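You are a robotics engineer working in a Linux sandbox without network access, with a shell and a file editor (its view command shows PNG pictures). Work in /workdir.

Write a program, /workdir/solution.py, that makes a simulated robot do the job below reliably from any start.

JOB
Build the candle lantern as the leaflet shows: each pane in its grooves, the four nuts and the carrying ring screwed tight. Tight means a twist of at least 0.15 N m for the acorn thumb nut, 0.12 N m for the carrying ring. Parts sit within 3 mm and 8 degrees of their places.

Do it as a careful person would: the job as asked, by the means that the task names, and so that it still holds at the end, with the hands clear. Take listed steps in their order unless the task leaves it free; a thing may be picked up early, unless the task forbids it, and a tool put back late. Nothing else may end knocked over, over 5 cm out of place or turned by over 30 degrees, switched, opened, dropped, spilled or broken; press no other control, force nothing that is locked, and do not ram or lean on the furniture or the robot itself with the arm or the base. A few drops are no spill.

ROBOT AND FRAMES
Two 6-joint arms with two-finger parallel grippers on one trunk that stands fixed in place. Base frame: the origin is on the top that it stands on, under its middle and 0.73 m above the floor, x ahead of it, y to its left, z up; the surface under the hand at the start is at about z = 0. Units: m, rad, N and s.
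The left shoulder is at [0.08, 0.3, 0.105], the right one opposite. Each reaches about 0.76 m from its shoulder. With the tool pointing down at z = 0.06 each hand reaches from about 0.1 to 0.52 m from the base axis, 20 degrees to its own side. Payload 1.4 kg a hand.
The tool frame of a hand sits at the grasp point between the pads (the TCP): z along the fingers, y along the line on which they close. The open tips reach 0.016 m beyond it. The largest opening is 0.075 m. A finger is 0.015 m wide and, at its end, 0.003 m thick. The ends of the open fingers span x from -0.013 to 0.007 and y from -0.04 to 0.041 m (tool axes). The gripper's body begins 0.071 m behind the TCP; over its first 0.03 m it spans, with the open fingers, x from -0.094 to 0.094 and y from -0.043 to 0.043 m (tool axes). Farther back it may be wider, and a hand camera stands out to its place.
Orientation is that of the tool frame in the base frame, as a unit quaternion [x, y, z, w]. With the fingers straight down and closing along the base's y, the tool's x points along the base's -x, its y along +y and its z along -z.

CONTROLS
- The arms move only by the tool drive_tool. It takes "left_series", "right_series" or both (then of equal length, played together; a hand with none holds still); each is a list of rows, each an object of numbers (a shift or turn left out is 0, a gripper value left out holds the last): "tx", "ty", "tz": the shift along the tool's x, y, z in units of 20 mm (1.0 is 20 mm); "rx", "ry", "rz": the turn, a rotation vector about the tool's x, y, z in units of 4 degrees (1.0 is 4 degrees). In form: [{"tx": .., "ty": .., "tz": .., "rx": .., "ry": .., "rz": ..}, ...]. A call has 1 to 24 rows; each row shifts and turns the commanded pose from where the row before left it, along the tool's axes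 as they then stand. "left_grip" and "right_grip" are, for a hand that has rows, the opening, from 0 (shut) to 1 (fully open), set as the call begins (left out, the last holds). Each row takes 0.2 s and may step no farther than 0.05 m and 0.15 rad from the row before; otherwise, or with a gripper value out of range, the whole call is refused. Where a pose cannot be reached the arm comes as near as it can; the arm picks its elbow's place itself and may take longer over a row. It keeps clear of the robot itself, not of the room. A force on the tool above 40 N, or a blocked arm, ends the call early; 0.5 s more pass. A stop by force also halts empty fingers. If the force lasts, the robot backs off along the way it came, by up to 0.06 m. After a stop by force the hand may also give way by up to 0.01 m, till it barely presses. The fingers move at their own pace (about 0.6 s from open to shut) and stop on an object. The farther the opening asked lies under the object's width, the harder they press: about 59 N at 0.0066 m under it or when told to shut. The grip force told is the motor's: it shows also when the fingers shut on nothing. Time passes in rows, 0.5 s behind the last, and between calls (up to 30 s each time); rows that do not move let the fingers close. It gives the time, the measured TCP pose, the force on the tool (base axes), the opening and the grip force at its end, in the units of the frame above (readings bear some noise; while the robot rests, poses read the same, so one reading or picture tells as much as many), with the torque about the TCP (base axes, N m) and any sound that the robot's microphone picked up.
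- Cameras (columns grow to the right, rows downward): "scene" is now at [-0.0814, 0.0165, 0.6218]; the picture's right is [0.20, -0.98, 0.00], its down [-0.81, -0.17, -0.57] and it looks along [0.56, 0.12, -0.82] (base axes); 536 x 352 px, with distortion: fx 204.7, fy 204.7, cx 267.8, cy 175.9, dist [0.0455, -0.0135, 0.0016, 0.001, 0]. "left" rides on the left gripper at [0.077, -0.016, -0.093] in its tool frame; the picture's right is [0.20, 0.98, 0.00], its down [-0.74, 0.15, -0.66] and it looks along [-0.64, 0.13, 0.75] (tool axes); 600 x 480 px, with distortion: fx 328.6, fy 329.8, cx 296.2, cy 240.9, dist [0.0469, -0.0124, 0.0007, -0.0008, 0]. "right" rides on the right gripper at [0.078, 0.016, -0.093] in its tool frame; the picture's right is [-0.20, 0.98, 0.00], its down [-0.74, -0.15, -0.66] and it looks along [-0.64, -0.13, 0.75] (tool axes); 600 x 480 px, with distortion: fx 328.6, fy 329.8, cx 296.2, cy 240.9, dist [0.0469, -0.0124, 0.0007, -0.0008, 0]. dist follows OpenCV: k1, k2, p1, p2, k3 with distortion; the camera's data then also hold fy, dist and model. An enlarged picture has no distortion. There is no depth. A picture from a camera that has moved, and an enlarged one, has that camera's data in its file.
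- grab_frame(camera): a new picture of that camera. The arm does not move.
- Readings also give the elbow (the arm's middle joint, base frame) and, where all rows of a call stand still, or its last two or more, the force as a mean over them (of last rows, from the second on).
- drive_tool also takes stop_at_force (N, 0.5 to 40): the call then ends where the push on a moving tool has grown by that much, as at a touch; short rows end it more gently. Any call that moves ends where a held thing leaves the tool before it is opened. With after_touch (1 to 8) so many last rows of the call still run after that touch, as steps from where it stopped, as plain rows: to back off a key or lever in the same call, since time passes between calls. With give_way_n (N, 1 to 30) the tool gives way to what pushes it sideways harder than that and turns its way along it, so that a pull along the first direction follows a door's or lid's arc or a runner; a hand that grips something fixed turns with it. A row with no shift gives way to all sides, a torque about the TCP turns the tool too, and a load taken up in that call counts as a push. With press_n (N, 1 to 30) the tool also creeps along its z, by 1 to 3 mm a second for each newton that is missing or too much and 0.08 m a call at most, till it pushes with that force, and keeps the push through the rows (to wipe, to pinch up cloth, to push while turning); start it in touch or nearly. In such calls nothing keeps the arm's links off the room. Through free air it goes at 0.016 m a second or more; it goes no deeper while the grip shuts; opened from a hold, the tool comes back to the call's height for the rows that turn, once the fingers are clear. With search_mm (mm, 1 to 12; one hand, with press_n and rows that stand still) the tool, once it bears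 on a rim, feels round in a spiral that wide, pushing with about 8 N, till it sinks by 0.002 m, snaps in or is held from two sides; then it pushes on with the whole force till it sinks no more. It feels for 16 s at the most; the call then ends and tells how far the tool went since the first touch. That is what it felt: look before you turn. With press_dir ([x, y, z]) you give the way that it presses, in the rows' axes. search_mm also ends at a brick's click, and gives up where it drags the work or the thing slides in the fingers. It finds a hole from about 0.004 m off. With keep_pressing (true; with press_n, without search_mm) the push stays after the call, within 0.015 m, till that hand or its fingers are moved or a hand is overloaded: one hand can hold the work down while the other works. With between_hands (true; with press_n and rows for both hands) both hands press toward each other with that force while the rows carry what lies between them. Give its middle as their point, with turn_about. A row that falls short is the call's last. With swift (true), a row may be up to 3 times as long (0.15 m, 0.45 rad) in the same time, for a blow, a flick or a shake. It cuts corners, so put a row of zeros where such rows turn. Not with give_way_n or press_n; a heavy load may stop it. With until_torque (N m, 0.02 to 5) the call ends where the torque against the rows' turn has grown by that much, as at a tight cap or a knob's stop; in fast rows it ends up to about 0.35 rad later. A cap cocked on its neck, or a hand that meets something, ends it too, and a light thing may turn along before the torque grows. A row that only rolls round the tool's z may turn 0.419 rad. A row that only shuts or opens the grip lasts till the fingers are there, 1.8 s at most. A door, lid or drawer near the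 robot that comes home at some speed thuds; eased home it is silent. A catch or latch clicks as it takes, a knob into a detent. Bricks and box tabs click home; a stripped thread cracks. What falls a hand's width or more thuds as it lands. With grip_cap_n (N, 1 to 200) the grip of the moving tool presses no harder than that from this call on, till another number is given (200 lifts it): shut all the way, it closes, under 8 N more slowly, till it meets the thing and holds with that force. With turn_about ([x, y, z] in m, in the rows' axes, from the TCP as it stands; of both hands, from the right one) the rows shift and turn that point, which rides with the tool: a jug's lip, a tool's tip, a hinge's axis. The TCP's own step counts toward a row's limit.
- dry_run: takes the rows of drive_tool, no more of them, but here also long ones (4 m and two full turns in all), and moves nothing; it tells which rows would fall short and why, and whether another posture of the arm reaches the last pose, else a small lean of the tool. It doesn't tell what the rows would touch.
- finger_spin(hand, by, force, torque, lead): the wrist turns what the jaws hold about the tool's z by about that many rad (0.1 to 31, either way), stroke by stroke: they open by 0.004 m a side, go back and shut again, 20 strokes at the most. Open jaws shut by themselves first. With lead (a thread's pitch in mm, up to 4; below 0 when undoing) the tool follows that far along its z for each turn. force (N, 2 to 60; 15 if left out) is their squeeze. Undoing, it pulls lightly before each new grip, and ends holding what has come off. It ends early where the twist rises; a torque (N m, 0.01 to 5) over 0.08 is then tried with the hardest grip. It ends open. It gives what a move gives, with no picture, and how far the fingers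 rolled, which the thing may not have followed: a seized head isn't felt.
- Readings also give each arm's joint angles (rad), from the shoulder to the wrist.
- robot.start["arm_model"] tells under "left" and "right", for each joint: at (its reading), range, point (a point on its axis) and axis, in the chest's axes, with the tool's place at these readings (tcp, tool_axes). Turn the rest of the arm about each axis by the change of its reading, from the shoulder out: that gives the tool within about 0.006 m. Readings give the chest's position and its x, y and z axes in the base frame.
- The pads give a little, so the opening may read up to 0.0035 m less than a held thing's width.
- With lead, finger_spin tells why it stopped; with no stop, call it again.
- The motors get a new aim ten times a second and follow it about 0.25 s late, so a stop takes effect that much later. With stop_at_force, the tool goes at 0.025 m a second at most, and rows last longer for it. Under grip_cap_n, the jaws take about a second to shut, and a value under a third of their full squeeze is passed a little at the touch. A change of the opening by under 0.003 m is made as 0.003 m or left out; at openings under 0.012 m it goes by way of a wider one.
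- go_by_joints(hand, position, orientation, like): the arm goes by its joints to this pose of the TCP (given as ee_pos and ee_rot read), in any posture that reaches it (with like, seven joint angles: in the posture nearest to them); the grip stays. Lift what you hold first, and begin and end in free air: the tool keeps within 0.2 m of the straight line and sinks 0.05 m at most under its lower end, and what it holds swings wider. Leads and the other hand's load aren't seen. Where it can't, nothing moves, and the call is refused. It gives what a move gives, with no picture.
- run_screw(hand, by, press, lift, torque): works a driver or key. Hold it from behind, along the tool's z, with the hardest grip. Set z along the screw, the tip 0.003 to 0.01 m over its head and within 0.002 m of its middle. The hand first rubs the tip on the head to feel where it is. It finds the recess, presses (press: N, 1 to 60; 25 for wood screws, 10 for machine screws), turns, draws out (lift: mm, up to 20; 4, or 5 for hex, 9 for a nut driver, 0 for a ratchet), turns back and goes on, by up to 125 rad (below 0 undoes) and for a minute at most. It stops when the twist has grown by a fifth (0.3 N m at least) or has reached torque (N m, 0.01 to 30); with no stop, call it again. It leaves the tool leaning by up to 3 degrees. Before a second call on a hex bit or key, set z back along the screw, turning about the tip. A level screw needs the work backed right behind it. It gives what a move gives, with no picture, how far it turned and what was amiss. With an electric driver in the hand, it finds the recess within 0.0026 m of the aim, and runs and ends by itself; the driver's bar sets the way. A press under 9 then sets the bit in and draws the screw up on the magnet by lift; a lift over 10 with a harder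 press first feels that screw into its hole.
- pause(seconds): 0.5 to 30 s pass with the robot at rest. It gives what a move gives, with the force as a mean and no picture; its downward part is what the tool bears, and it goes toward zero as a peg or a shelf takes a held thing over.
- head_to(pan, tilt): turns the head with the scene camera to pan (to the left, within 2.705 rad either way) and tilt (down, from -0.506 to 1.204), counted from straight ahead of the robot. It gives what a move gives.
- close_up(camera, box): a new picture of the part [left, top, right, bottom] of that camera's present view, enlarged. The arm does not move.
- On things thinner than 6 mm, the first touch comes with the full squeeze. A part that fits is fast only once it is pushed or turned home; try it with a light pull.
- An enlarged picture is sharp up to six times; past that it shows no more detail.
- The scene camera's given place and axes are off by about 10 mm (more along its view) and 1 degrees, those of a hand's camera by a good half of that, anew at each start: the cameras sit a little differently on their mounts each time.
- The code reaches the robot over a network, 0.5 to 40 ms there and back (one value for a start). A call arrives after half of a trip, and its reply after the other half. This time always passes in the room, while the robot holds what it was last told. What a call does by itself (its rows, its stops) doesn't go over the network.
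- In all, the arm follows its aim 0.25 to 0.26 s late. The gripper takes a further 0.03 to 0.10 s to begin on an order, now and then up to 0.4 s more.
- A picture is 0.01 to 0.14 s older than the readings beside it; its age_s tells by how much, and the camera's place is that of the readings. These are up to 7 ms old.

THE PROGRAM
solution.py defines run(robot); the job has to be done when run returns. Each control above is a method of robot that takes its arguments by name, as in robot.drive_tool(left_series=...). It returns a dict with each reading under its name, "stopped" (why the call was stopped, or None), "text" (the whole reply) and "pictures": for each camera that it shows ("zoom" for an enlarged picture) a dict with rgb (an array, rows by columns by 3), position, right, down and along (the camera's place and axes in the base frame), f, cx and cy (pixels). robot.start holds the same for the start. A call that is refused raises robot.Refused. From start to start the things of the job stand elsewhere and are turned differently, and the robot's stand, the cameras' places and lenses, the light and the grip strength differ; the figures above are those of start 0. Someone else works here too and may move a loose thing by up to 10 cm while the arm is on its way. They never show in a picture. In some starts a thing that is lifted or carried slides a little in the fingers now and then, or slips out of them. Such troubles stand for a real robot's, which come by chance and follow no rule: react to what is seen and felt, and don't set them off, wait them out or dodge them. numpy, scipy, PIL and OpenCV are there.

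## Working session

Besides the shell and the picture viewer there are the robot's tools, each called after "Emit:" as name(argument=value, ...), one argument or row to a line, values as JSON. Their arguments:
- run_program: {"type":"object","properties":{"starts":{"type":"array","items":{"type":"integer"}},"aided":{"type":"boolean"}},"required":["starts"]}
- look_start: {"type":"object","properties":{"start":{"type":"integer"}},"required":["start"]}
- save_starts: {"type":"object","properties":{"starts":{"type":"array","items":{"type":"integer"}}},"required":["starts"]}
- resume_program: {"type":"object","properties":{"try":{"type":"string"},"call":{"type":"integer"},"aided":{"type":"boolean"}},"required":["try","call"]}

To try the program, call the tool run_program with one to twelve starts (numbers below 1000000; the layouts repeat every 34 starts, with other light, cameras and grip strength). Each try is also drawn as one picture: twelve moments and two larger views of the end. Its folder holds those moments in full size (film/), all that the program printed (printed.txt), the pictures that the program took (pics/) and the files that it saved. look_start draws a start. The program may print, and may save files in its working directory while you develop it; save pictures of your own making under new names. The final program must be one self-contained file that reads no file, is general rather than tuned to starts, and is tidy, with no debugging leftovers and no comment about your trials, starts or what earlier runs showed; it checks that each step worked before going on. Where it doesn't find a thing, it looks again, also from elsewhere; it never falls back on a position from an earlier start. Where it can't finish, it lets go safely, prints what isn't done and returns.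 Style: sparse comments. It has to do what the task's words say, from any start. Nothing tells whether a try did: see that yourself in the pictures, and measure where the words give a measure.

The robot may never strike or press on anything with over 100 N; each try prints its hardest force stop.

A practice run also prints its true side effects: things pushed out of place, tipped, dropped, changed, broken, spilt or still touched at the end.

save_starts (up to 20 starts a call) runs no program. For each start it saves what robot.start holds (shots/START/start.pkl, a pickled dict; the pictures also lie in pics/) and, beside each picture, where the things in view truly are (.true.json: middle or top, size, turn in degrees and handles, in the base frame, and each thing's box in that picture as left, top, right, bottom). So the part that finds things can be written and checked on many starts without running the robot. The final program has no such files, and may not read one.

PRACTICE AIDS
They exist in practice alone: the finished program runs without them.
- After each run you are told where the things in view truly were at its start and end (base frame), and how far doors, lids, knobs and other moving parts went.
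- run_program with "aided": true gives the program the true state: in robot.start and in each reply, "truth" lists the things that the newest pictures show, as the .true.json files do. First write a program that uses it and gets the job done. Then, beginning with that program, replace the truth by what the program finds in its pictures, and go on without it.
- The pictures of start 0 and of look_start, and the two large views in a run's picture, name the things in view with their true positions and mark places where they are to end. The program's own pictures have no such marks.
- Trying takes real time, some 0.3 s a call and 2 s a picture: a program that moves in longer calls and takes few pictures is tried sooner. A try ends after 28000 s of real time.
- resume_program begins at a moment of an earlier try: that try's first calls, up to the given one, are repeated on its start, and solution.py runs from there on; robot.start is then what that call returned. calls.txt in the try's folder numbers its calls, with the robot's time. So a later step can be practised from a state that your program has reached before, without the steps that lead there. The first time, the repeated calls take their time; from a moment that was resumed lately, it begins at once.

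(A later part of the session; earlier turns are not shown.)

```bash
cd /workdir; cut -c1-260 runs/051_start31/log.txt | sed -n 20,112p
```

```text
[94 c68 279s cpu37] done calibrate so0 ca0 po0 pa0 ro0 nu0 ri0
[95 c68 279s cpu37] calibrated [ 0.15 -0.12] 2.622
[96 c68 280s cpu37] site 0 [ 0.15 -0.12] 2.622
[97 c68 286s cpu39] drag [ 0.24 -0.08] 49.336 ['nut'] left 0.113
[98 c68 286s cpu39] room post 1.011
[99 c68 286s cpu39] room post 1.01
[100 c68 286s cpu39] room post 1.012
[101 c68 286s cpu39] room post 1.012
[102 c68 286s cpu39] room roof 1.521
[103 c68 286s cpu39] room nut 0
[104 c68 288s cpu39] relocate nut 1 [0.35 0.07]
[105 c71 307s cpu40] locate nut 0.895 [ 1.3  -0.22 -0.   -0.    0.02  0.26] [ 0.48  0.14 -1.32 -0.05 -0.87  0.03]
[107 c73 309s cpu40] locate nut 0.875 [ 0.14 -0.33 -0.   -0.    0.01 -0.02] [-0.06  0.22 -0.57 -0.03 -0.17  0.01]
[109 c75 311s cpu40] near grip [-0.44  0.62 -1.05 -0.06 -0.01 -0.08]
[111 c75 311s cpu40] at grip [-0.44  0.62 -1.05 -0.06 -0.01 -0.08]
[112 c76 313s cpu40] gripped nut 21.1 33.4 0.0 [-2.5  5.3  0.8]
[116 c85 334s cpu41] room nut 1.173
[117 c85 334s cpu41] room nut 1.183
[118 c85 335s cpu41] room nut 1.178
[119 c85 335s cpu41] room ring 0.529
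[120 c85 335s cpu41] relocate ring 1 [0.22 0.12]
[121 c87 338s cpu41] locate ring 0.935 [ 0.26 -0.61 -0.    0.    0.   -0.03] [ 0.06  0.39 -0.31  0.08 -0.05 -0.03]
[123 c89 340s cpu41] locate ring 0.95 [-0.01 -0.09 -0.    0.   -0.   -0.01] [-0.06  0.06 -0.15  0.04  0.02 -0.01]
[125 c90 342s cpu41] near grip [ 0.55 -0.32  0.43  0.24 -0.25  0.18]
[127 c90 342s cpu41] at grip [ 0.55 -0.32  0.43  0.24 -0.25  0.18]
[128 c91 344s cpu41] gripped ring 8.1 37.8 0.0 [-1.4  2.5  0.2]
[130 c97 357s cpu42] room socket 1.521
[131 c97 357s cpu42] room candle 0.282
[132 c97 358s cpu42] relocate candle 0.367 None
[133 c99 363s cpu42] locate base 0.819 [-0.28  0.18 -0.    0.   -0.   -0.8 ] [-0.6   0.21 -0.48 -0.06 -0.09  0.01]
[135 c101 366s cpu43] locate base 0.784 [ 0.13 -0.23  0.    0.01  0.   -0.55] [ 0.51 -0.14  0.31 -0.07 -0.1   0.06]
[137 c103 369s cpu43] near grip [ 0.58  0.97 -1.64  0.25 -0.06 -0.19]
[140 c104 369s cpu43] at grip [-0.27  0.15  0.34 -0.31 -0.19  0.01]
[141 c107 387s cpu43] dragged [-2.4 -2.1  0.1] [-2.32 -6.38  2.58  2.05 -0.47  1.64]
[142 c119 406s cpu43] base False 0.286 [ 5.78 -2.67  0.   -0.    0.02 -2.02]
[143 c119 411s cpu47] base True 0.945 [ -1.89  -9.56   0.    -0.01  -0.01 -10.01]
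[144 c119 414s cpu50] rack seen 0.667 [ 0.47 -0.2 ] [0.63 0.78 0.58 0.4  0.82]
[145 c119 414s cpu50] rack seen 0.609 [ 0.47 -0.2 ] [0.41 0.81 0.57 0.39 0.83]
[146 c119 414s cpu50] rack seen 0.597 [ 0.47 -0.2 ] [0.38 0.82 0.39 0.56 0.81]
[147 c119 414s cpu50] rack seen 0.453 [ 0.51 -0.2 ] [0.23 0.13 0.82 0.4  0.69]
[148 c119 414s cpu50] rack seen 0.507 [ 0.51 -0.2 ] [0.42 0.7  0.38 0.83 0.14]
[149 c119 414s cpu50] rack seen 0.425 [ 0.43 -0.2 ] [0.32 0.14 0.79 0.45 0.36]
[174 c119 418s cpu54] survey {'roof': 1, 'pane': 4, 'post': 4, 'socket': 1, 'candle': 1, 'ring': 1, 'nut': 4}
[175 c119 418s cpu54] site 0.692 [ 0.25 -0.08] 39.322
[176 c119 418s cpu54] done place_base so0 ca0 po0 pa0 ro0 nu0 ri0
[177 c119 419s cpu55] plan socket 0.788 right [1.52, 1.52, 0.73, 0.75]
[178 c122 437s cpu55] locate socket 0.926 [ 1.5   0.85 -0.    0.   -0.01 -0.01] [ 0.59 -0.54 -0.91  0.08  0.41 -0.04]
[180 c124 439s cpu55] locate socket 0.922 [-0.52 -0.52  0.   -0.01 -0.01 -0.01] [-0.17  0.33  0.38 -0.07  0.07  0.04]
[182 c126 441s cpu55] near grip [-0.3   1.08 -1.37 -0.01 -0.02  0.05]
[185 c127 441s cpu55] at grip [-0.05  0.44 -0.34  0.03  0.08  0.03]
[186 c128 443s cpu55] gripped socket 41.3 26.5 0.0 [-1.7 -0.7  0.4]
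[189 c133 456s cpu55] inspect socket [0.91, 0.81, 0.95, 0.94] 0.215 [ 0.5  -0.05 -0.58 -0.02  0.4   0.02] [-0.23 -0.23  0.43 -0.04  0.12 -0.31] [-0.22 -0.19  0.    0.03 -0.   -0.1 ]
[190 c133 456s cpu55] miss [-1.12 -0.99 -0.82 -0.07  0.63  0.19] [2.  2.4 0.1]
[192 c136 463s cpu55] inspect socket [0.9, 0.87, 0.93, 0.93] 0.174 [ 0.04 -0.12  0.06 -0.15 -0.09  0.13] [ 0.3  -0.84 -0.12 -0.12  0.09  0.21] [0.07 0.18 0.01 0.01 0.01 0.03]
[193 c136 463s cpu55] miss [-2.24 -0.91  0.34  0.23  0.18 -0.65] [-0.2 -0.6 -0.5]
[196 c140 467s cpu56] inspect socket [0.85, 0.87, 0.94, 0.89] 0.18 [-0.01 -0.02  0.06  0.08  0.01 -0.04] [ 0.2  -0.51  0.25 -0.02  0.03  0.08] [-0.07  0.08  0.02  0.01  0.   -0.  ]
[197 c140 467s cpu56] miss [ 0.03 -0.65 -0.95 -0.11  0.02 -0.12] [-3.3 -4.5 -5.1]
[198 c140 467s cpu56] peck -1.067 0.0
[199 c141 470s cpu56] miss [ 1.11  0.2   0.22 -0.12  0.13  0.15] [-0.1 -1.6 -0.2]
[200 c142 471s cpu56] miss [ 1.02 -0.98 -0.23 -0.21 -0.07  0.02] [-1.1 -1.8 -3.2]
[201 c143 474s cpu56] miss [ 0.3  -0.42  1.84 -0.15 -0.12  0.13] [-3.6 -4.7  5.5]
[202 c144 475s cpu56] miss [ 0.5  -0.16  0.13 -0.16 -0.11  0.13] [-2.9 -3.5  0.4]
[203 c148 480s cpu56] sits socket 0.917 [ 0.41  0.18 -0.33  0.08  0.21 -0.14]
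[204 c149 481s cpu56] done advance so1 ca0 po0 pa0 ro0 nu0 ri0
[205 c149 481s cpu56] plan candle 0.0 left [0.28, 0.0, 0.86, 1.23]
[206 c149 482s cpu56] relocate candle 1.062 [0.2  0.22]
   !! 150 drive_tool None ["left hand out of reach, approached as far as the arm can: row 21 (row 21: the arm would meet the robot's body; short by 0.003 m and 0.017 rad)"]
[207 c150 486s cpu56] TROUBLE the left arm falls short
[208 c160 503s cpu57] base False 0.934 [ 0.19  0.14 -0.01 -0.02  0.01  0.08]
[209 c160 506s cpu60] rack seen 0.662 [ 0.47 -0.2 ] [0.62 0.78 0.57 0.4  0.82]
[210 c160 506s cpu61] rack seen 0.595 [ 0.47 -0.2 ] [0.4  0.78 0.55 0.4  0.81]
[211 c160 506s cpu61] rack seen 0.604 [ 0.47 -0.2 ] [0.41 0.81 0.4  0.57 0.79]
[212 c160 507s cpu61] rack seen 0.453 [ 0.51 -0.2 ] [0.22 0.14 0.82 0.39 0.7 ]
[213 c160 507s cpu61] rack seen 0.525 [ 0.51 -0.2 ] [0.43 0.71 0.44 0.83 0.14]
[214 c160 507s cpu61] rack seen 0.438 [ 0.43 -0.2 ] [0.36 0.1  0.77 0.49 0.4 ]
[236 c160 511s cpu65] survey {'roof': 1, 'pane': 4, 'post': 4, 'socket': 0, 'candle': 1, 'ring': 1, 'nut': 4}
[237 c160 512s cpu65] plan candle 0.0 left [0.25, 0.0, 0.86, 1.23]
[238 c160 512s cpu65] relocate candle 1.062 [0.17 0.04]
   !! 161 drive_tool None ["left hand out of reach, approached as far as the arm can: row 22 (row 22: the arm would meet the robot's body; short by 0.006 m and 0.017 rad)"]
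[239 c161 522s cpu66] TROUBLE the left arm falls short
[240 c169 532s cpu66] base False 0.938 [-0.01 -0.04 -0.01 -0.02  0.01 -0.01]
[241 c169 535s cpu70] rack seen 0.664 [ 0.47 -0.2 ] [0.62 0.78 0.6  0.4  0.81]
[242 c169 535s cpu70] rack seen 0.602 [ 0.47 -0.2 ] [0.41 0.79 0.57 0.39 0.81]
[243 c169 535s cpu70] rack seen 0.602 [ 0.47 -0.2 ] [0.41 0.81 0.39 0.57 0.79]
[244 c169 535s cpu70] rack seen 0.44 [ 0.51 -0.2 ] [0.22 0.13 0.81 0.36 0.69]
[245 c169 535s cpu70] rack seen 0.507 [ 0.51 -0.2 ] [0.44 0.71 0.39 0.81 0.12]
[246 c169 535s cpu70] rack seen 0.42 [ 0.43 -0.2 ] [0.31 0.12 0.78 0.48 0.36]
[268 c169 540s cpu74] survey {'roof': 1, 'pane': 4, 'post': 4, 'socket': 0, 'candle': 1, 'ring': 1, 'nut': 4}
[269 c169 540s cpu74] plan candle 0.0 left [0.25, 0.0, 0.86, 1.23]
[270 c169 540s cpu75] relocate candle 1.062 [0.17 0.04]
   !! 170 drive_tool None ["left hand out of reach, approached as far as the arm can: row 21 (row 21: the arm would meet the robot's body; short by 0.006 m and 0.035 rad)"]
[271 c170 551s cpu75] TROUBLE the left arm falls short
[272 c178 561s cpu75] base False 0.935 [-0.01 -0.   -0.01 -0.01 -0.   -0.  ]
```

```bash
cd /workdir; cat src/35_kin.py src/40_arm.py src/60_bench.py
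```

```text
# -------------------------------------------------------------- kinematics

JOINT_AXES = Z, Y, Y, Y, X, Z
LINKS = shift(0.02), shift(z=0.2641), shift(-0.06, 0, 0.245), shift(z=0.0741), np.eye(4), shift(0.044, 0, 0.1662)
SHOULDER = {side: shift(0.06, 0.3 * side, 0.105) for side in (1, -1)}
LIMITS = {side: np.array([sorted((-3.019 * side, 2.583 * side)), (-1.536, 2.059), (0.035, 3.054), (-1.536, 1.536),
                          (-1.536, 1.536), (-2.059, 2.059)]).T for side in (1, -1)}


def chain(side, q):
    """The frames of the six joints and of the tool."""
    T, frames = SHOULDER[side], []
    for k, (axis, link) in enumerate(zip(JOINT_AXES, LINKS)):
        frames.append(T @ turn(axis, q[..., k]))
        T = frames[-1] @ link
    return frames + [T]


def joints_for(side, T):
    """Joint angles for tool poses; a pose beyond reach gets a stretched elbow."""
    wrist = (T @ inv(LINKS[5]))[..., :3, 3] - SHOULDER[side][:3, 3]
    q1 = np.arctan2(wrist[..., 1], wrist[..., 0])
    M = turn(Z, -q1) @ T
    pitch = (np.arctan2(M[..., 0, 2], M[..., 2, 2]) + 1) % (2 * PI) - 1
    out = np.hypot(wrist[..., 0], wrist[..., 1]) - 0.02 - 0.0741 * np.sin(pitch)
    up = wrist[..., 2] - 0.0741 * np.cos(pitch)
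    a, b = 0.2641, np.hypot(0.06, 0.245)
    bend = np.arccos(np.clip((out ** 2 + up ** 2 - a * a - b * b) / (2 * a * b), -1, 1))
    q2 = np.arctan2(out, up) - np.arctan2(b * np.sin(bend), a + b * np.cos(bend))
    q3 = bend + np.arctan2(0.06, 0.245)
    return np.stack([q1, q2, q3, pitch - q2 - q3, -np.arcsin(np.clip(M[..., 1, 2], -1, 1)),
                     np.arctan2(M[..., 1, 0], M[..., 1, 1])], -1)


def slack(side, q):
    """How far the joints are from their limits, and the arm from being stretched, leaning far back or singular."""
    low, high = LIMITS[side]
    upper, fore, hand = np.moveaxis(np.cumsum(q[..., 1:4], -1), -1, 0)
    wrist_out = 0.02 + 0.2641 * np.sin(upper) + 0.245 * np.sin(fore) - 0.06 * np.cos(fore) + 0.0741 * np.sin(hand)
    return np.min([np.minimum(q - low, high - q).min(-1), q[..., 2] - 0.6, upper + 0.85, 6 * (wrist_out - 0.05)], 0)
# -------------------------------------------------------------------- arms

OPEN = 0.075
ROW_KEYS, ROW_UNITS = ("tx", "ty", "tz", "rx", "ry", "rz"), spread(20, 20, 20, 4, 4, 4)
# Standard deviations of joint offsets, joint give under weight, the shoulder's place and the camera's mount.
ARM_ERRORS = np.r_[DEG * np.array([0.7, 0.7, 0.7, 2.5, 2.5, 2.5]),
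                   0, 0.002, 0.003, 0.012, 0.02, 0, spread(5, 5, 3, 0.6, 0.6, 0.6), spread(3.5, 3.5, 7, 0.5, 0.5, 0.5)]
REACH = np.array([1, 1, 0.6, 0.08, 0.08, 0.04])
HEAD_ERRORS = spread(6, 6, 12, 0.8, 0.8, 0.8)
MASSES = (1, 0.9, (0, 0, 0.13)), (2, 0.9, (-0.05, 0, 0.13)), (3, 0.75, (0, 0, 0.07)), (5, 0.7, (0, 0, 0.07))


class Lost(Trouble):
    """A part is not where it was thought to be."""

    def __init__(self, part, how="is not where it was"):
        super().__init__(f"the {part.name} {how}")
        self.part = part


def gripper(side, hand, gap, headroom=0):
    """Pose, shape and safety margin of a gripper's parts; headroom is granted under the fingers."""
    fingers = [(shift(z=headroom) @ hand @ shift(y=s * gap / 2), FINGERS[s], 0) for s in (1, -1)]
    return [(hand, HANDS[side], 0.002)] + fingers


class Camera:
    def __init__(self, robot, name, frame):
        self.robot, self.name, self.frame = robot, name, frame
        self.whole = View(robot.start["pictures"][name], frame)
        self.told = self.whole.told

    def sees(self, points, border=3):
        local = apply(inv(self.frame.pose), points)
        return (local[..., 2] > 0.03) & self.whole.inside(self.whole.pixel(local), border)

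    def take(self, box=None):
        if box is None:
            picture = self.robot.grab_frame(camera=self.name)["pictures"][self.name]
        else:
            picture = self.robot.close_up(camera=self.name, box=[int(b) for b in box])["pictures"]["zoom"]
        view = View(picture, self.frame)
        self.told = view.told
        return view

    def look(self, points=None):
        """A picture, enlarged as far as these points allow."""
        seen = () if points is None else points[self.sees(points, -20)]
        if len(seen) < 2:
            return self.take()
        uv, size = self.whole.project(seen), self.whole.size
        share = max(((np.ptp(uv, axis=0) * 1.1 + 16) / size).max(), 1 / 6)
        if share > 0.8:
            return self.take()
        corner = np.clip((uv.min(0) + uv.max(0) - share * size) / 2, 0, size * (1 - share))
        return self.take(np.r_[corner, corner + share * size])


class Arm:
    """One arm. Poses are true ones as far as known; joint angles are those of the motors."""

    def __init__(self, robot, name, side):
        self.robot, self.name, self.side = robot, name, side
        self.errors = np.zeros(len(ARM_ERRORS))
        self.hand = Frame(name + " hand", shape=HANDS[side])
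        self.fingers = [Frame("finger", parent=self.hand, shape=FINGERS[s]) for s in (1, -1)]
        self.links = [Frame("link", shape=shape) for shape in ARM_LINKS.values()]
        self.pedestal = Frame("pedestal", SHOULDER[side], shape=PEDESTAL)
        self.bodies = [self.hand, *self.fingers, *self.links]
        self.grasp = Frame("grasp", parent=self.hand)
        self.camera = Camera(robot, name, Frame(name + " camera", parent=self.hand))
        self.load, self.held_gap = None, 0
        self.fix, self.wall = np.eye(4), shift(2)
        self.read(robot.start)
        self.mount = inv(chain(side, self.q)[-1]) @ self.camera.told
        self.camera.frame.T = self.mount
        self.aim, self.lag = self.q, np.zeros(6)

    def bend(self, q, errors):
        frames, torque = chain(self.side, q), np.zeros(np.shape(q))
        for link, mass, centre in MASSES:
            point = frames[link][..., :3, :3] @ centre + frames[link][..., :3, 3]
            for k in range(1, link + 1):
                lever, axis = point - frames[k][..., :3, 3], frames[k][..., :3, JOINT_AXES[k]]
                torque[..., k] += 9.8 * mass * (lever[..., 0] * axis[..., 1] - lever[..., 1] * axis[..., 0])
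        return errors[..., :6] + errors[..., 6:12] * torque

    def seat(self, errors):
        return SHOULDER[self.side] @ from_twist(errors[..., 12:18]) @ inv(SHOULDER[self.side])

    def frames(self, q, errors=None):
        errors = self.errors if errors is None else errors
        seat = self.seat(errors)
        return [seat @ T for T in chain(self.side, q + self.bend(q, errors))]

    def joints(self, poses):
        true = joints_for(self.side, inv(self.seat(self.errors)) @ poses)
        return true - self.bend(true - self.errors[:6], self.errors)

    def update(self, q):
        self.q = q
        frames = self.frames(q)
        self.hand.T = self.fix @ frames[-1]
        for link, k in zip(self.links, ARM_LINKS):
            link.T = frames[k]

    def correct(self, errors):
        self.errors, self.fix = errors, np.eye(4)
        self.camera.frame.T = self.mount @ from_twist(errors[18:])
        self.update(self.q)

    def read(self, reply):
        pose = shift(*reply[self.name + "_ee_pos"])
        pose[:3, :3] = Rotation.from_quat(reply[self.name + "_ee_rot"]).as_matrix()
        self.update(joints_for(self.side, pose))
        self.gap = reply[self.name + "_finger_gap"]
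        self.squeeze = reply[self.name + "_finger_force"]
        self.force = np.array(reply[self.name + "_ft_force"])
        self.torque = np.array(reply[self.name + "_ft_torque"])
        for finger, side in zip(self.fingers, (1, -1)):
            finger.T = shift(y=side * self.gap / 2)

    def snapshot(self, points):
        """A view that stays where it was taken when the arm moves on."""
        view = self.camera.look(points)
        view.frame = Frame("eye", self.camera.frame.pose)
        return view

    def trust(self):
        """Keeps what a fit found for the hand's pose, until the arm travels on."""
        self.fix = self.hand.T @ inv(self.frames(self.q)[-1])

    def unload(self):
        part, self.load = self.load, None
        if part.parent is self.grasp:
            part.attach(None)
        self.grasp.T = np.eye(4)
        return part

    def send(self, path, gap=None, **options):
        """Plays one row for each set of joint angles; tells whether the call was stopped."""
        path = np.clip(path, *LIMITS[self.side] + [[0.015], [-0.015]])
        for first in range(0, len(path), 24):
            pose, rows = chain(self.side, self.aim)[-1], []
            for goal in chain(self.side, path[first:first + 24])[-1]:
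                step = to_twist(inv(pose) @ goal).round(4)  # the controller's resolution
                rows.append(dict(zip(ROW_KEYS, (step / ROW_UNITS).tolist())))
                pose = pose @ from_twist(step)
            options[self.name + "_series"] = rows
            if gap is not None:
                options[self.name + "_grip"] = float(np.clip(gap / OPEN, 0, 1))
            reply = self.robot.drive_tool(**options)
            self.read(reply)
            stopped = reply["stopped"] or ("out of reach" in reply["text"] and "out of reach")
            self.aim = self.q if stopped else joints_for(self.side, pose)
            if self.load and (self.gap < max(self.held_gap - 0.0025, 0.0008) or self.squeeze < 0.5):
                raise Lost(self.unload(), "slipped out of the fingers")
            if reply["stopped"] and not options.keys() & {"stop_at_force", "until_torque"}:
                raise Trouble(f"the {self.name} arm was {reply['stopped']}")
            if stopped:
                return stopped
        return None

    def play(self, path, pace=1.0, **options):
        """Follows a dense joint path with a soft start and end."""
        path = np.r_[[self.aim], path]
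        poses = chain(self.side, path)[-1]
        steps = to_twist(inv(poses[:-1]) @ poses[1:])
        length = np.max([norm(steps[:, :3]) / 0.045, norm(steps[:, 3:]) / 0.135, abs(np.diff(path, axis=0)).max(1) / 0.2], 0)
        length = np.r_[0, np.cumsum(length / pace + 1e-9)]
        count = int(length[-1] + min(1.5, 2 * length[-1])) + 1
        share = np.minimum(1, (np.minimum(np.arange(count), np.arange(count)[::-1]) + 1) / 2.6)
        while share.max() / share.sum() * length[-1] > 1:
            share = np.insert(share, len(share) // 2, 1)
        at = np.cumsum(share) / share.sum() * length[-1]
        return self.send(np.column_stack([np.interp(at, length, column) for column in path.T]), **options)

    def follow(self, poses, pace=0.3, **options):
        return self.play(self.joints(inv(self.fix) @ poses) + self.lag, pace, **options)

    @property
    def commanded(self):
        return self.fix @ self.frames(self.aim - self.lag)[-1]

    def glide(self, goal, pace=0.3, **options):
        """Moves the tool straight to the goal."""
        return self.follow(between(self.commanded, goal, np.linspace(0, 1, 21)[1:]), pace, **options)

    def settle(self, goal, within=0.0008, tries=3, tips=None):
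        """Goes to the goal through free air and makes up for friction and sag; tips are points in the tool's frame."""
        if norm(to_twist(inv(goal) @ self.commanded) * REACH) > within / 2:
            self.glide(goal)
        for attempt in range(tries):
            miss = norm(to_twist(inv(goal) @ self.hand.pose) * REACH)
            log("settle", self.name, mmdeg(to_twist(inv(goal) @ self.hand.pose)), self.lag * 1000)
            if tips is not None:
                miss = max(miss / 3, norm((apply(goal, tips) - apply(self.hand.pose, tips))[:, :2]).max())
            if miss < within:
                break
            self.lag += (0.9 if miss > 0.002 else 0.55) * (self.aim - self.q - self.lag)
            self.follow(goal[None], 1.0)

    def grip(self, gap, force=200, rows=2):
        self.send(np.tile(self.aim, (rows, 1)), gap, grip_cap_n=force)

    def clearance(self, q, points, gap=None, load=None, headroom=0):
        """How far the arm keeps from the points, the table, the wall and itself; load is a shape and its pose in the hand."""
        frames = self.frames(q)
        ends = gripper(self.side, frames[-1], self.gap if gap is None else gap, headroom)
        if load is not None:
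            ends.append((frames[-1] @ load[1], load[0], 0))
        with_pedestal = np.r_[points, apply(self.pedestal.pose, FENCE.cloud)]
        room = [shape.nearest(frames[k], points) - 0.008 for k, shape in ARM_LINKS.items()]
        room = [np.min(room, 0) * FAR / (FAR - 0.008)]
        for T, shape, margin in ends:
            corners = apply(T, shape.corners)
            room += [shape.nearest(T, with_pedestal) - margin, self.leeway(corners) - margin,
                     ARM_LINKS[1].distance(apply(inv(frames[1]), corners)).min(1) * 1.1 - 0.002]
        room += [self.leeway(apply(frames[k], ARM_LINKS[k].corners)) - 0.02 for k in (2, 3)]
        return np.min(room, 0)

    def leeway(self, corners):
        return np.minimum(corners[..., Z], -apply(inv(self.wall), corners)[..., X]).min(-1)


class Calibration:
    """Finds the errors of the arms and of the scene camera from sightings of things that stand on the table."""

    def __init__(self, arms, head, targets):
        self.arms, self.head, self.targets = arms, head, targets
        self.sightings, self.mounts = [], []
        self.head_error = np.zeros(6)

    @staticmethod
    def weight(information, floor):
        return np.linalg.cholesky(np.linalg.inv(np.linalg.inv(information + np.eye(6)) + np.diag(floor ** 2))).T

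    def add_mount(self, arm, information):
        self.mounts.append((arm, arm.camera.frame.T, self.weight(information, spread(0.2, 0.2, 0.5, 0.1, 0.1, 0.1))))

    def add(self, arm, target, information):
        """Notes where a camera (the scene's without an arm) was fitted to be, relative to a target."""
        camera = arm.camera if arm else self.head
        self.sightings.append((arm, arm.q if arm else None, self.targets.index(target), inv(target.pose) @ camera.frame.pose,
                               self.weight(information, spread(0.4, 0.4, 0.5, 0.08, 0.08, 0.08))))

    def split(self, x):
        n = len(ARM_ERRORS)
        return {arm: x[..., k * n:k * n + n] for k, arm in enumerate(self.arms)}, x[..., 2 * n:2 * n + 6], x[..., 2 * n + 6:]

    def misses(self, x):
        errors, head, places = self.split(x)
        targets = flat(places[:, 0::3], places[:, 1::3], places[:, 2::3])
        out = []
        for owner in (*self.arms, None):
            some = [s for s in self.sightings if s[0] is owner]
            if not some:
                continue
            _, q, place, seen, weight = map(np.array, zip(*some))
            if owner:
                e = errors[owner]
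                camera = owner.frames(q, e[:, None])[-1] @ (owner.mount @ from_twist(e[:, 18:]))[:, None]
            else:
                camera = (self.head.told @ from_twist(head))[:, None]
            out.append((weight @ to_twist(inv(targets[:, place] @ seen) @ camera)[..., None])[..., 0])
< truncated lines 306-377 >
...           corners = np.array(fresh[i] + tree[j][::-1])
                return corners if np.all(corners[0] == ends[0]) else corners[::-1]
        upward = rng.uniform(0.05, 0.8, (30, 1)) * rng.normal((0, -0.4, -0.4, 0, 0, 0), 1, (30, 6))
        targets = rng.choice(np.r_[tips, ends], 30) + upward
        nearest = cdist(targets * LEVERS, tips * LEVERS).argmin(1)
        for j, target, share in zip(nearest, targets, free_share(tips[nearest], targets, free)):
            if share > 0:
                tree.append(tree[j] + [tips[j] + 0.85 * share * (target - tips[j])])
        trees.reverse()
    return None


def shortened(corners, free):
    """The shortest free path over points of this one."""
    if len(corners) == 2:
        return corners
    points = sampled(corners, norm(np.diff(corners, axis=0) * LEVERS).sum() / 9)
    i, j = np.triu_indices(len(points), 2)
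    lengths = np.triu(cdist(points * LEVERS, points * LEVERS) + 0.03, 1)
    lengths[i, j] *= free_share(points[i], points[j], free) == 1
    before, path = dijkstra(lengths, indices=0, return_predecessors=True)[1], [len(points) - 1]
    while path[0]:
        path.insert(0, before[path[0]])
    return points[path]


class Bench:
    """The robot and what it knows of the things around it."""

    def __init__(self, robot):
        self.robot = robot
        self.left, self.right = self.arms = Arm(robot, "left", 1), Arm(robot, "right", -1)
        self.head = Camera(robot, "scene", Frame("scene camera"))
        self.mast = Frame("mast", shape=MAST)
        self.base, self.things = None, []
        self.lost = {}
        self.watching = False
        self.goal, self.shunned = None, []
        self.rng = np.random.default_rng(1)

    def other(self, arm):
        return self.right if arm is self.left else self.left

    def bodies(self):
        return self.things + [self.mast] + [b for arm in self.arms for b in arm.bodies + [arm.pedestal]]

    def obstacles(self, arm, ignore=(), with_other=True):
        other = self.other(arm)
        frames = [f for f in self.things if f not in ignore and f is not arm.load] + [self.mast]
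        return np.r_[cloud_of(frames + (other.bodies if with_other else [])), apply(other.pedestal.pose, FENCE.cloud)]

    def route(self, arm, goal, gap):
        """A joint path that gains room and height as it leaves its ends."""
        points = self.obstacles(arm)
        load = arm.load and (arm.load.shape, inv(arm.hand.pose) @ arm.load.pose)
        ends = np.array([arm.q, goal])
        room, heights = np.minimum(arm.clearance(ends, points, gap, load), FAR), chain(arm.side, ends)[-1][:, 2, 3]

        def free(q):
            away = cdist(q * LEVERS, ends * LEVERS)
            good = slack(arm.side, q) > min(0.03, slack(arm.side, ends).min() - 0.001)
            good &= chain(arm.side, q)[-1][:, 2, 3] > np.minimum((heights + 0.2 * away).min(1), 0.12) - 0.01
            needed = np.minimum((room - 0.3 * abs(room) + 0.12 * away).min(1), 0.019) - 0.001
            if good.any():
                good[good] = arm.clearance(q[good], points, gap, load) > needed[good]
            return good

        corners = connect(ends, free, self.rng)
        return None if corners is None else sampled(shortened(corners, free))

    def travel(self, arm, goal, gap=None, right_of_way=True):
        """Goes to these joint angles on a path that keeps clear of everything."""
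        if norm((goal - arm.q) * LEVERS) < 0.002 and gap is None:
            return
        arm.fix = np.eye(4)
        arm.update(arm.q)
        width = max(arm.gap, gap or 0)
        path, other = self.route(arm, goal, width), self.other(arm)
        if path is None and right_of_way and not self.is_parked(other):
            self.travel(other, self.parking(other), right_of_way=False)
            path = self.route(arm, goal, width)
        if path is None:
            raise Trouble(f"the {arm.name} arm finds no free way")
        arm.lag = np.zeros(6)
        if arm.play(path[1:], 0.7 if arm.load else 1.0, gap=gap):
            raise Trouble(f"the {arm.name} arm falls short")

    @staticmethod
    def parking(arm):
        return (WAITING if arm.load else PARKED) * [arm.side, 1, 1, 1, 1, 1]

    def is_parked(self, arm):
        return abs(arm.q - self.parking(arm)).max() < 0.1

    def park(self, arm):
        if not self.is_parked(arm):
            self.travel(arm, self.parking(arm))

    def aim_head(self, pan):
        self.robot.head_to(pan=pan, tilt=1.05)
        view = self.head.take()
        self.head.frame.T = view.told
        return view

    def clear_the_view(self):
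        """Leaves the start pose upward and swings round folded, before anything is known of the room."""
        for arm in self.arms:
            t = np.linspace(0, 1, 21)[1:]
            place = flat(*arm.hand.pose[:2, 3], arm.q[0], arm.hand.pose[2, 3])
            tilt = turn(Y, -30 * DEG * np.clip(1.15 * t - 0.15, 0, 1))
            rising = arm.joints(above(place, (0.24 - place[2, 3]) * t) @ tilt @ inv(place) @ arm.hand.pose)
            folded = [np.r_[q[0], FOLDED[1:]] for q in (rising[-1], self.parking(arm))]
            arm.play(np.r_[rising, sampled([rising[-1], *folded, self.parking(arm)])])
            self.park(arm)
        view = self.aim_head(0.0)
        self.left.wall = self.right.wall = Finder(view, self.bodies()).find_wall()

    def panorama(self, whole, focal=600):
        """The table as the scene camera sees it, joined from enlarged parts of its whole view."""
        uv = np.clip(whole.project(WORKSPACE), 0, whole.size)
        low, high, tile = uv.min(0), uv.max(0), whole.size * whole.f[0] / focal * 1.1
        counts = np.ceil((high - low - 6) / (tile - 6)).astype(int)
        first = np.floor((low - whole.centre) / whole.f * focal)
        size = np.ceil((high - low) / whole.f * focal).astype(int)
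        rgb = np.zeros((size[1], size[0], 3), np.uint8)
        for corner in np.column_stack(grid(*map(np.linspace, low, high - tile, counts))):
            view = self.head.take(np.r_[corner, corner + tile])
            scale = focal / view.f[0]
            matrix = np.c_[scale * np.eye(2), -scale * view.centre - first]
            (u0, v0), (u1, v1) = corner.astype(int), (corner + tile).astype(int)
            gain = np.median(whole.rgb[v0:v1, u0:u1], (0, 1)) / np.median(view.rgb, (0, 1))
            evened = np.clip(view.rgb * gain, 0, 255).astype(np.uint8)
            covered = cv2.warpAffine(np.full(evened.shape[:2], 255, np.uint8), matrix, size) == 255
            rgb[covered] = cv2.warpAffine(evened, matrix, size)[covered]
        axes = dict(zip(("right", "down", "along", "position"), view.told[:3].T))
        return View(dict(rgb=rgb, f=focal, cx=-first[0], cy=-first[1], **axes), self.head.frame)

    def vantages(self, arm, point, distances, roll, stray=0):
        """Joint angles at which the hand camera sees the point past the fingertips, straying so far from their middle."""
        offset, count = point - SHOULDER[arm.side][:3, 3], 60000 if stray else 8000
        heading = np.arctan2(offset[1], offset[0]) + self.rng.uniform(-1, 1, count) * max(roll, 1.5)
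        poses = tool(heading, self.rng.uniform(-0.2, 1.7, count)) @ turn(Z, self.rng.uniform(-roll, roll, count))
        camera = poses @ arm.camera.frame.T
        rays = unit([0, -0.33, 1] + stray * self.rng.uniform(-1, 1, (count, 3)) * [1, 0.3, 0])
        poses[:, :3, 3] = point - (camera[:, :3, :3] @ rays[..., None])[..., 0] * self.rng.uniform(*distances, (count, 1))
        poses[:, :3, 3] -= camera[:, :3, 3]
        q = arm.joints(poses)
        return q[slack(arm.side, q) > 0.08]

    def sight(self, calibration, arm, target, doubt):
        """Fits a picture of the target, taken with the arm's camera or else the scene's, and adds it to the calibration."""
        view = (arm.camera if arm else self.head).look(apply(target.pose, target.shape.corners))
        free = {arm.hand: doubt * spread(3, 3, 3, 0.8, 0.8, 0.8)} if arm else {self.head.frame: HEAD_ERRORS}
        fit = Fit([view], [[target]], free, self.bodies())
        good = fit.quality(target) > 0.55
        log("sight", arm and arm.name, target.name, fit.quality(target), fit.x, fit=fit, keep=not good)
        if good:
            calibration.add(arm, target, fit.information(view, target))
        fit.undo()
        if calibration.sightings:
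            self.misses = calibration.solve()
        return good

    def tour(self, arm, targets, count):
        """Very different postures from which the arm sees each of the targets, the most common one first."""
        points, stops = np.vstack([self.obstacles(arm) + d for d in NUDGES]), []
        for target, wanted in ((targets[-1], count // 3), (targets[0], count), (targets[-1], count)):
            q = self.vantages(arm, apply(target.pose, [0, 0, 0.04]), (0.23, 0.36), 1.5)
            hands = arm.frames(q)[-1]
            eyes = (hands @ arm.camera.frame.T)[:, :3, 3]
            q = q[(eyes[:, 2] > 0.12) & (hands[:, 2, 3] > 0.08) & (hands[:, 0, 3] < 0.5) & (q[:, 1] > -0.6)][:1500]
            q = q[arm.clearance(q, points) > 0.022]
            while len(q) and len(stops) < wanted:
                apart = norm((q[:, None] - ([stop[0] for stop in stops] or np.median(q, 0))) * VARIETY).min(1)
                if stops and apart.max() < 0.5:
                    break
                stops.append((q[apart.argmax() if stops else apart.argmin()], target))
        return stops

    def stays(self, target):
        """Whether the scene camera still shows the target in its place."""
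        view, before = self.head.look(apply(target.pose, target.shape.corners)), target.T
        fit = Fit([view], [[target]], {target: freedom(target, 3, 2)}, self.bodies())
        moved = norm((target.T - before)[:3, 3])
        log("stays", target.name, fit.quality(target), moved * 1000)
        fit.undo()
        return fit.quality(target) > 0.5 and moved < 0.005

    def calibrate(self):
        for arm in self.arms:
            arm.correct(np.zeros(len(ARM_ERRORS)))
        self.survey()
        targets = [self.base] + self.loose("roof")
        calibration = Calibration(self.arms, self.head, targets)
        watched = [target for target in targets if self.sight(calibration, None, target, 1)]
        for arm in self.arms:
            fit = Fit([arm.camera.whole], [arm.fingers], {arm.camera.frame: ARM_ERRORS[18:] * 1.3})
            if fit.quality(*arm.fingers) > 0.6:
                calibration.add_mount(arm, fit.information(arm.camera.whole, *arm.fingers))
            else:
                fit.undo()
            stops, seen = self.tour(arm, targets, 9), 0
            while stops:
                q, target = stops.pop(np.argmin([norm((q - arm.q) * LEVERS) for q, _ in stops]) if seen else 0)
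                self.travel(arm, q)
                seen += self.sight(calibration, arm, target, (4, 2.5, 2, 1.5)[min(seen, 3)])
            self.park(arm)
            if seen < 5 or not all(map(self.stays, watched)):
                raise Trouble(f"the {arm.name} camera does not find the base and the roof in their places")
        self.survey()

    def loose(self, name):
        return [f for f in self.things if f.name == name and (f.parent is None or f.parent.name == "rack")]

    def seated(self, name):
        return [f for f in self.things if f.name == name and f.parent is self.base]

    def survey(self):
        """Finds the base and everything that is neither built in nor held. What is not seen stays as last seen."""
        for arm in self.arms:
            self.park(arm)
        slots = [SLOTS[np.argmin([norm((slot - f.T)[:3, 3]) for slot in SLOTS])] for f in self.loose("pane") if f.parent]
        if sum(f.name == "pane" for f in self.things) < COUNTS["pane"] and not self.seated("pane"):
            slots = SLOTS
        racks, leaflets = self.loose("rack"), self.loose("leaflet")
        earlier = [f for f in self.things if f in self.loose(f.name)]
        things = [f for f in self.things if f not in earlier]
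        whole, known = self.head.take(), [f for f in self.bodies() if f not in earlier and f.parent is not self.base]
        leaflets = Finder(whole, known).find_leaflet(self.left.wall) or leaflets
        finder = Finder(self.panorama(whole), known + leaflets)
        things += leaflets + [self.find_base(finder)]
        things += finder.find_rack(slots, racks) or finder.adopt(racks, 1)
        for name, count in COUNTS.items():
            missing = count - sum(f.name == name for f in things)
            if missing > 0:
                found = finder.find(name, missing, name in self.lost)
                unseen = [f for f in earlier if f.name == name and f is not self.lost.get(name)]
                unseen.sort(key=lambda f: finder.shows(centre(f)[None])[0])
                things += found + finder.adopt(unseen, missing - len(found))
        self.things = things
        log("survey", {name: len(self.loose(name)) for name in COUNTS})

    def discover_base(self, finder):
        """Finds the base while the place of the scene camera is still in doubt."""
        rated = []
        for _, T in finder.guesses(SHAPES["base"], RESTS["base"], 3):
            base = Frame("base", T, shape=SHAPES["base"])
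            fit = Fit([finder.view], [[base]], {self.head.frame: HEAD_ERRORS, base: freedom(base, 4, 3)}, finder.known)
            rated.append((fit.quality(base), fit, base))
            fit.undo()
        quality, fit, base = max(rated, key=first_of, default=(0, None, None))
        log("discover", [item[0] for item in rated])
        if quality < 0.55:
            self.aim_head(self.rng.uniform(-0.25, 0.25))
            raise Trouble("the lantern base is nowhere to be seen")
        fit.move(fit.x)
        finder.known.append(base)
        return base

    def find_base(self, finder):
        if self.base is None:
            self.base = self.discover_base(finder)
            return self.base
        base, before = self.base, self.base.T
        lantern = [base] + [f for f in self.things if f.parent is base]
        for wide in (False, True):
            places = [before]
            if wide:
                places = list(before @ turn(Z, degrees(-40, 40, 10)))
                places += [T @ quarter for _, T in finder.guesses(base.shape, RESTS["base"], 2) for quarter in FOUR_WAYS]
            rated = []
            for base.T in places:
                quality = finder.confirm(lantern, {base: freedom(base, 3 + 3 * wide, 2 + 2 * wide)})
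                rated.append((quality - 0.03 * abs(wrap(yaw_of(base.T) - yaw_of(before))), base.T))
            quality, base.T = max(rated, key=first_of)
            log("base", wide, quality, mmdeg(to_twist(inv(before) @ base.T)))
            if quality > (0.5 if wide else 0.65):
                finder.known += lantern
                return base
        base.T = before
        raise Trouble("the lantern is nowhere to be seen")
```

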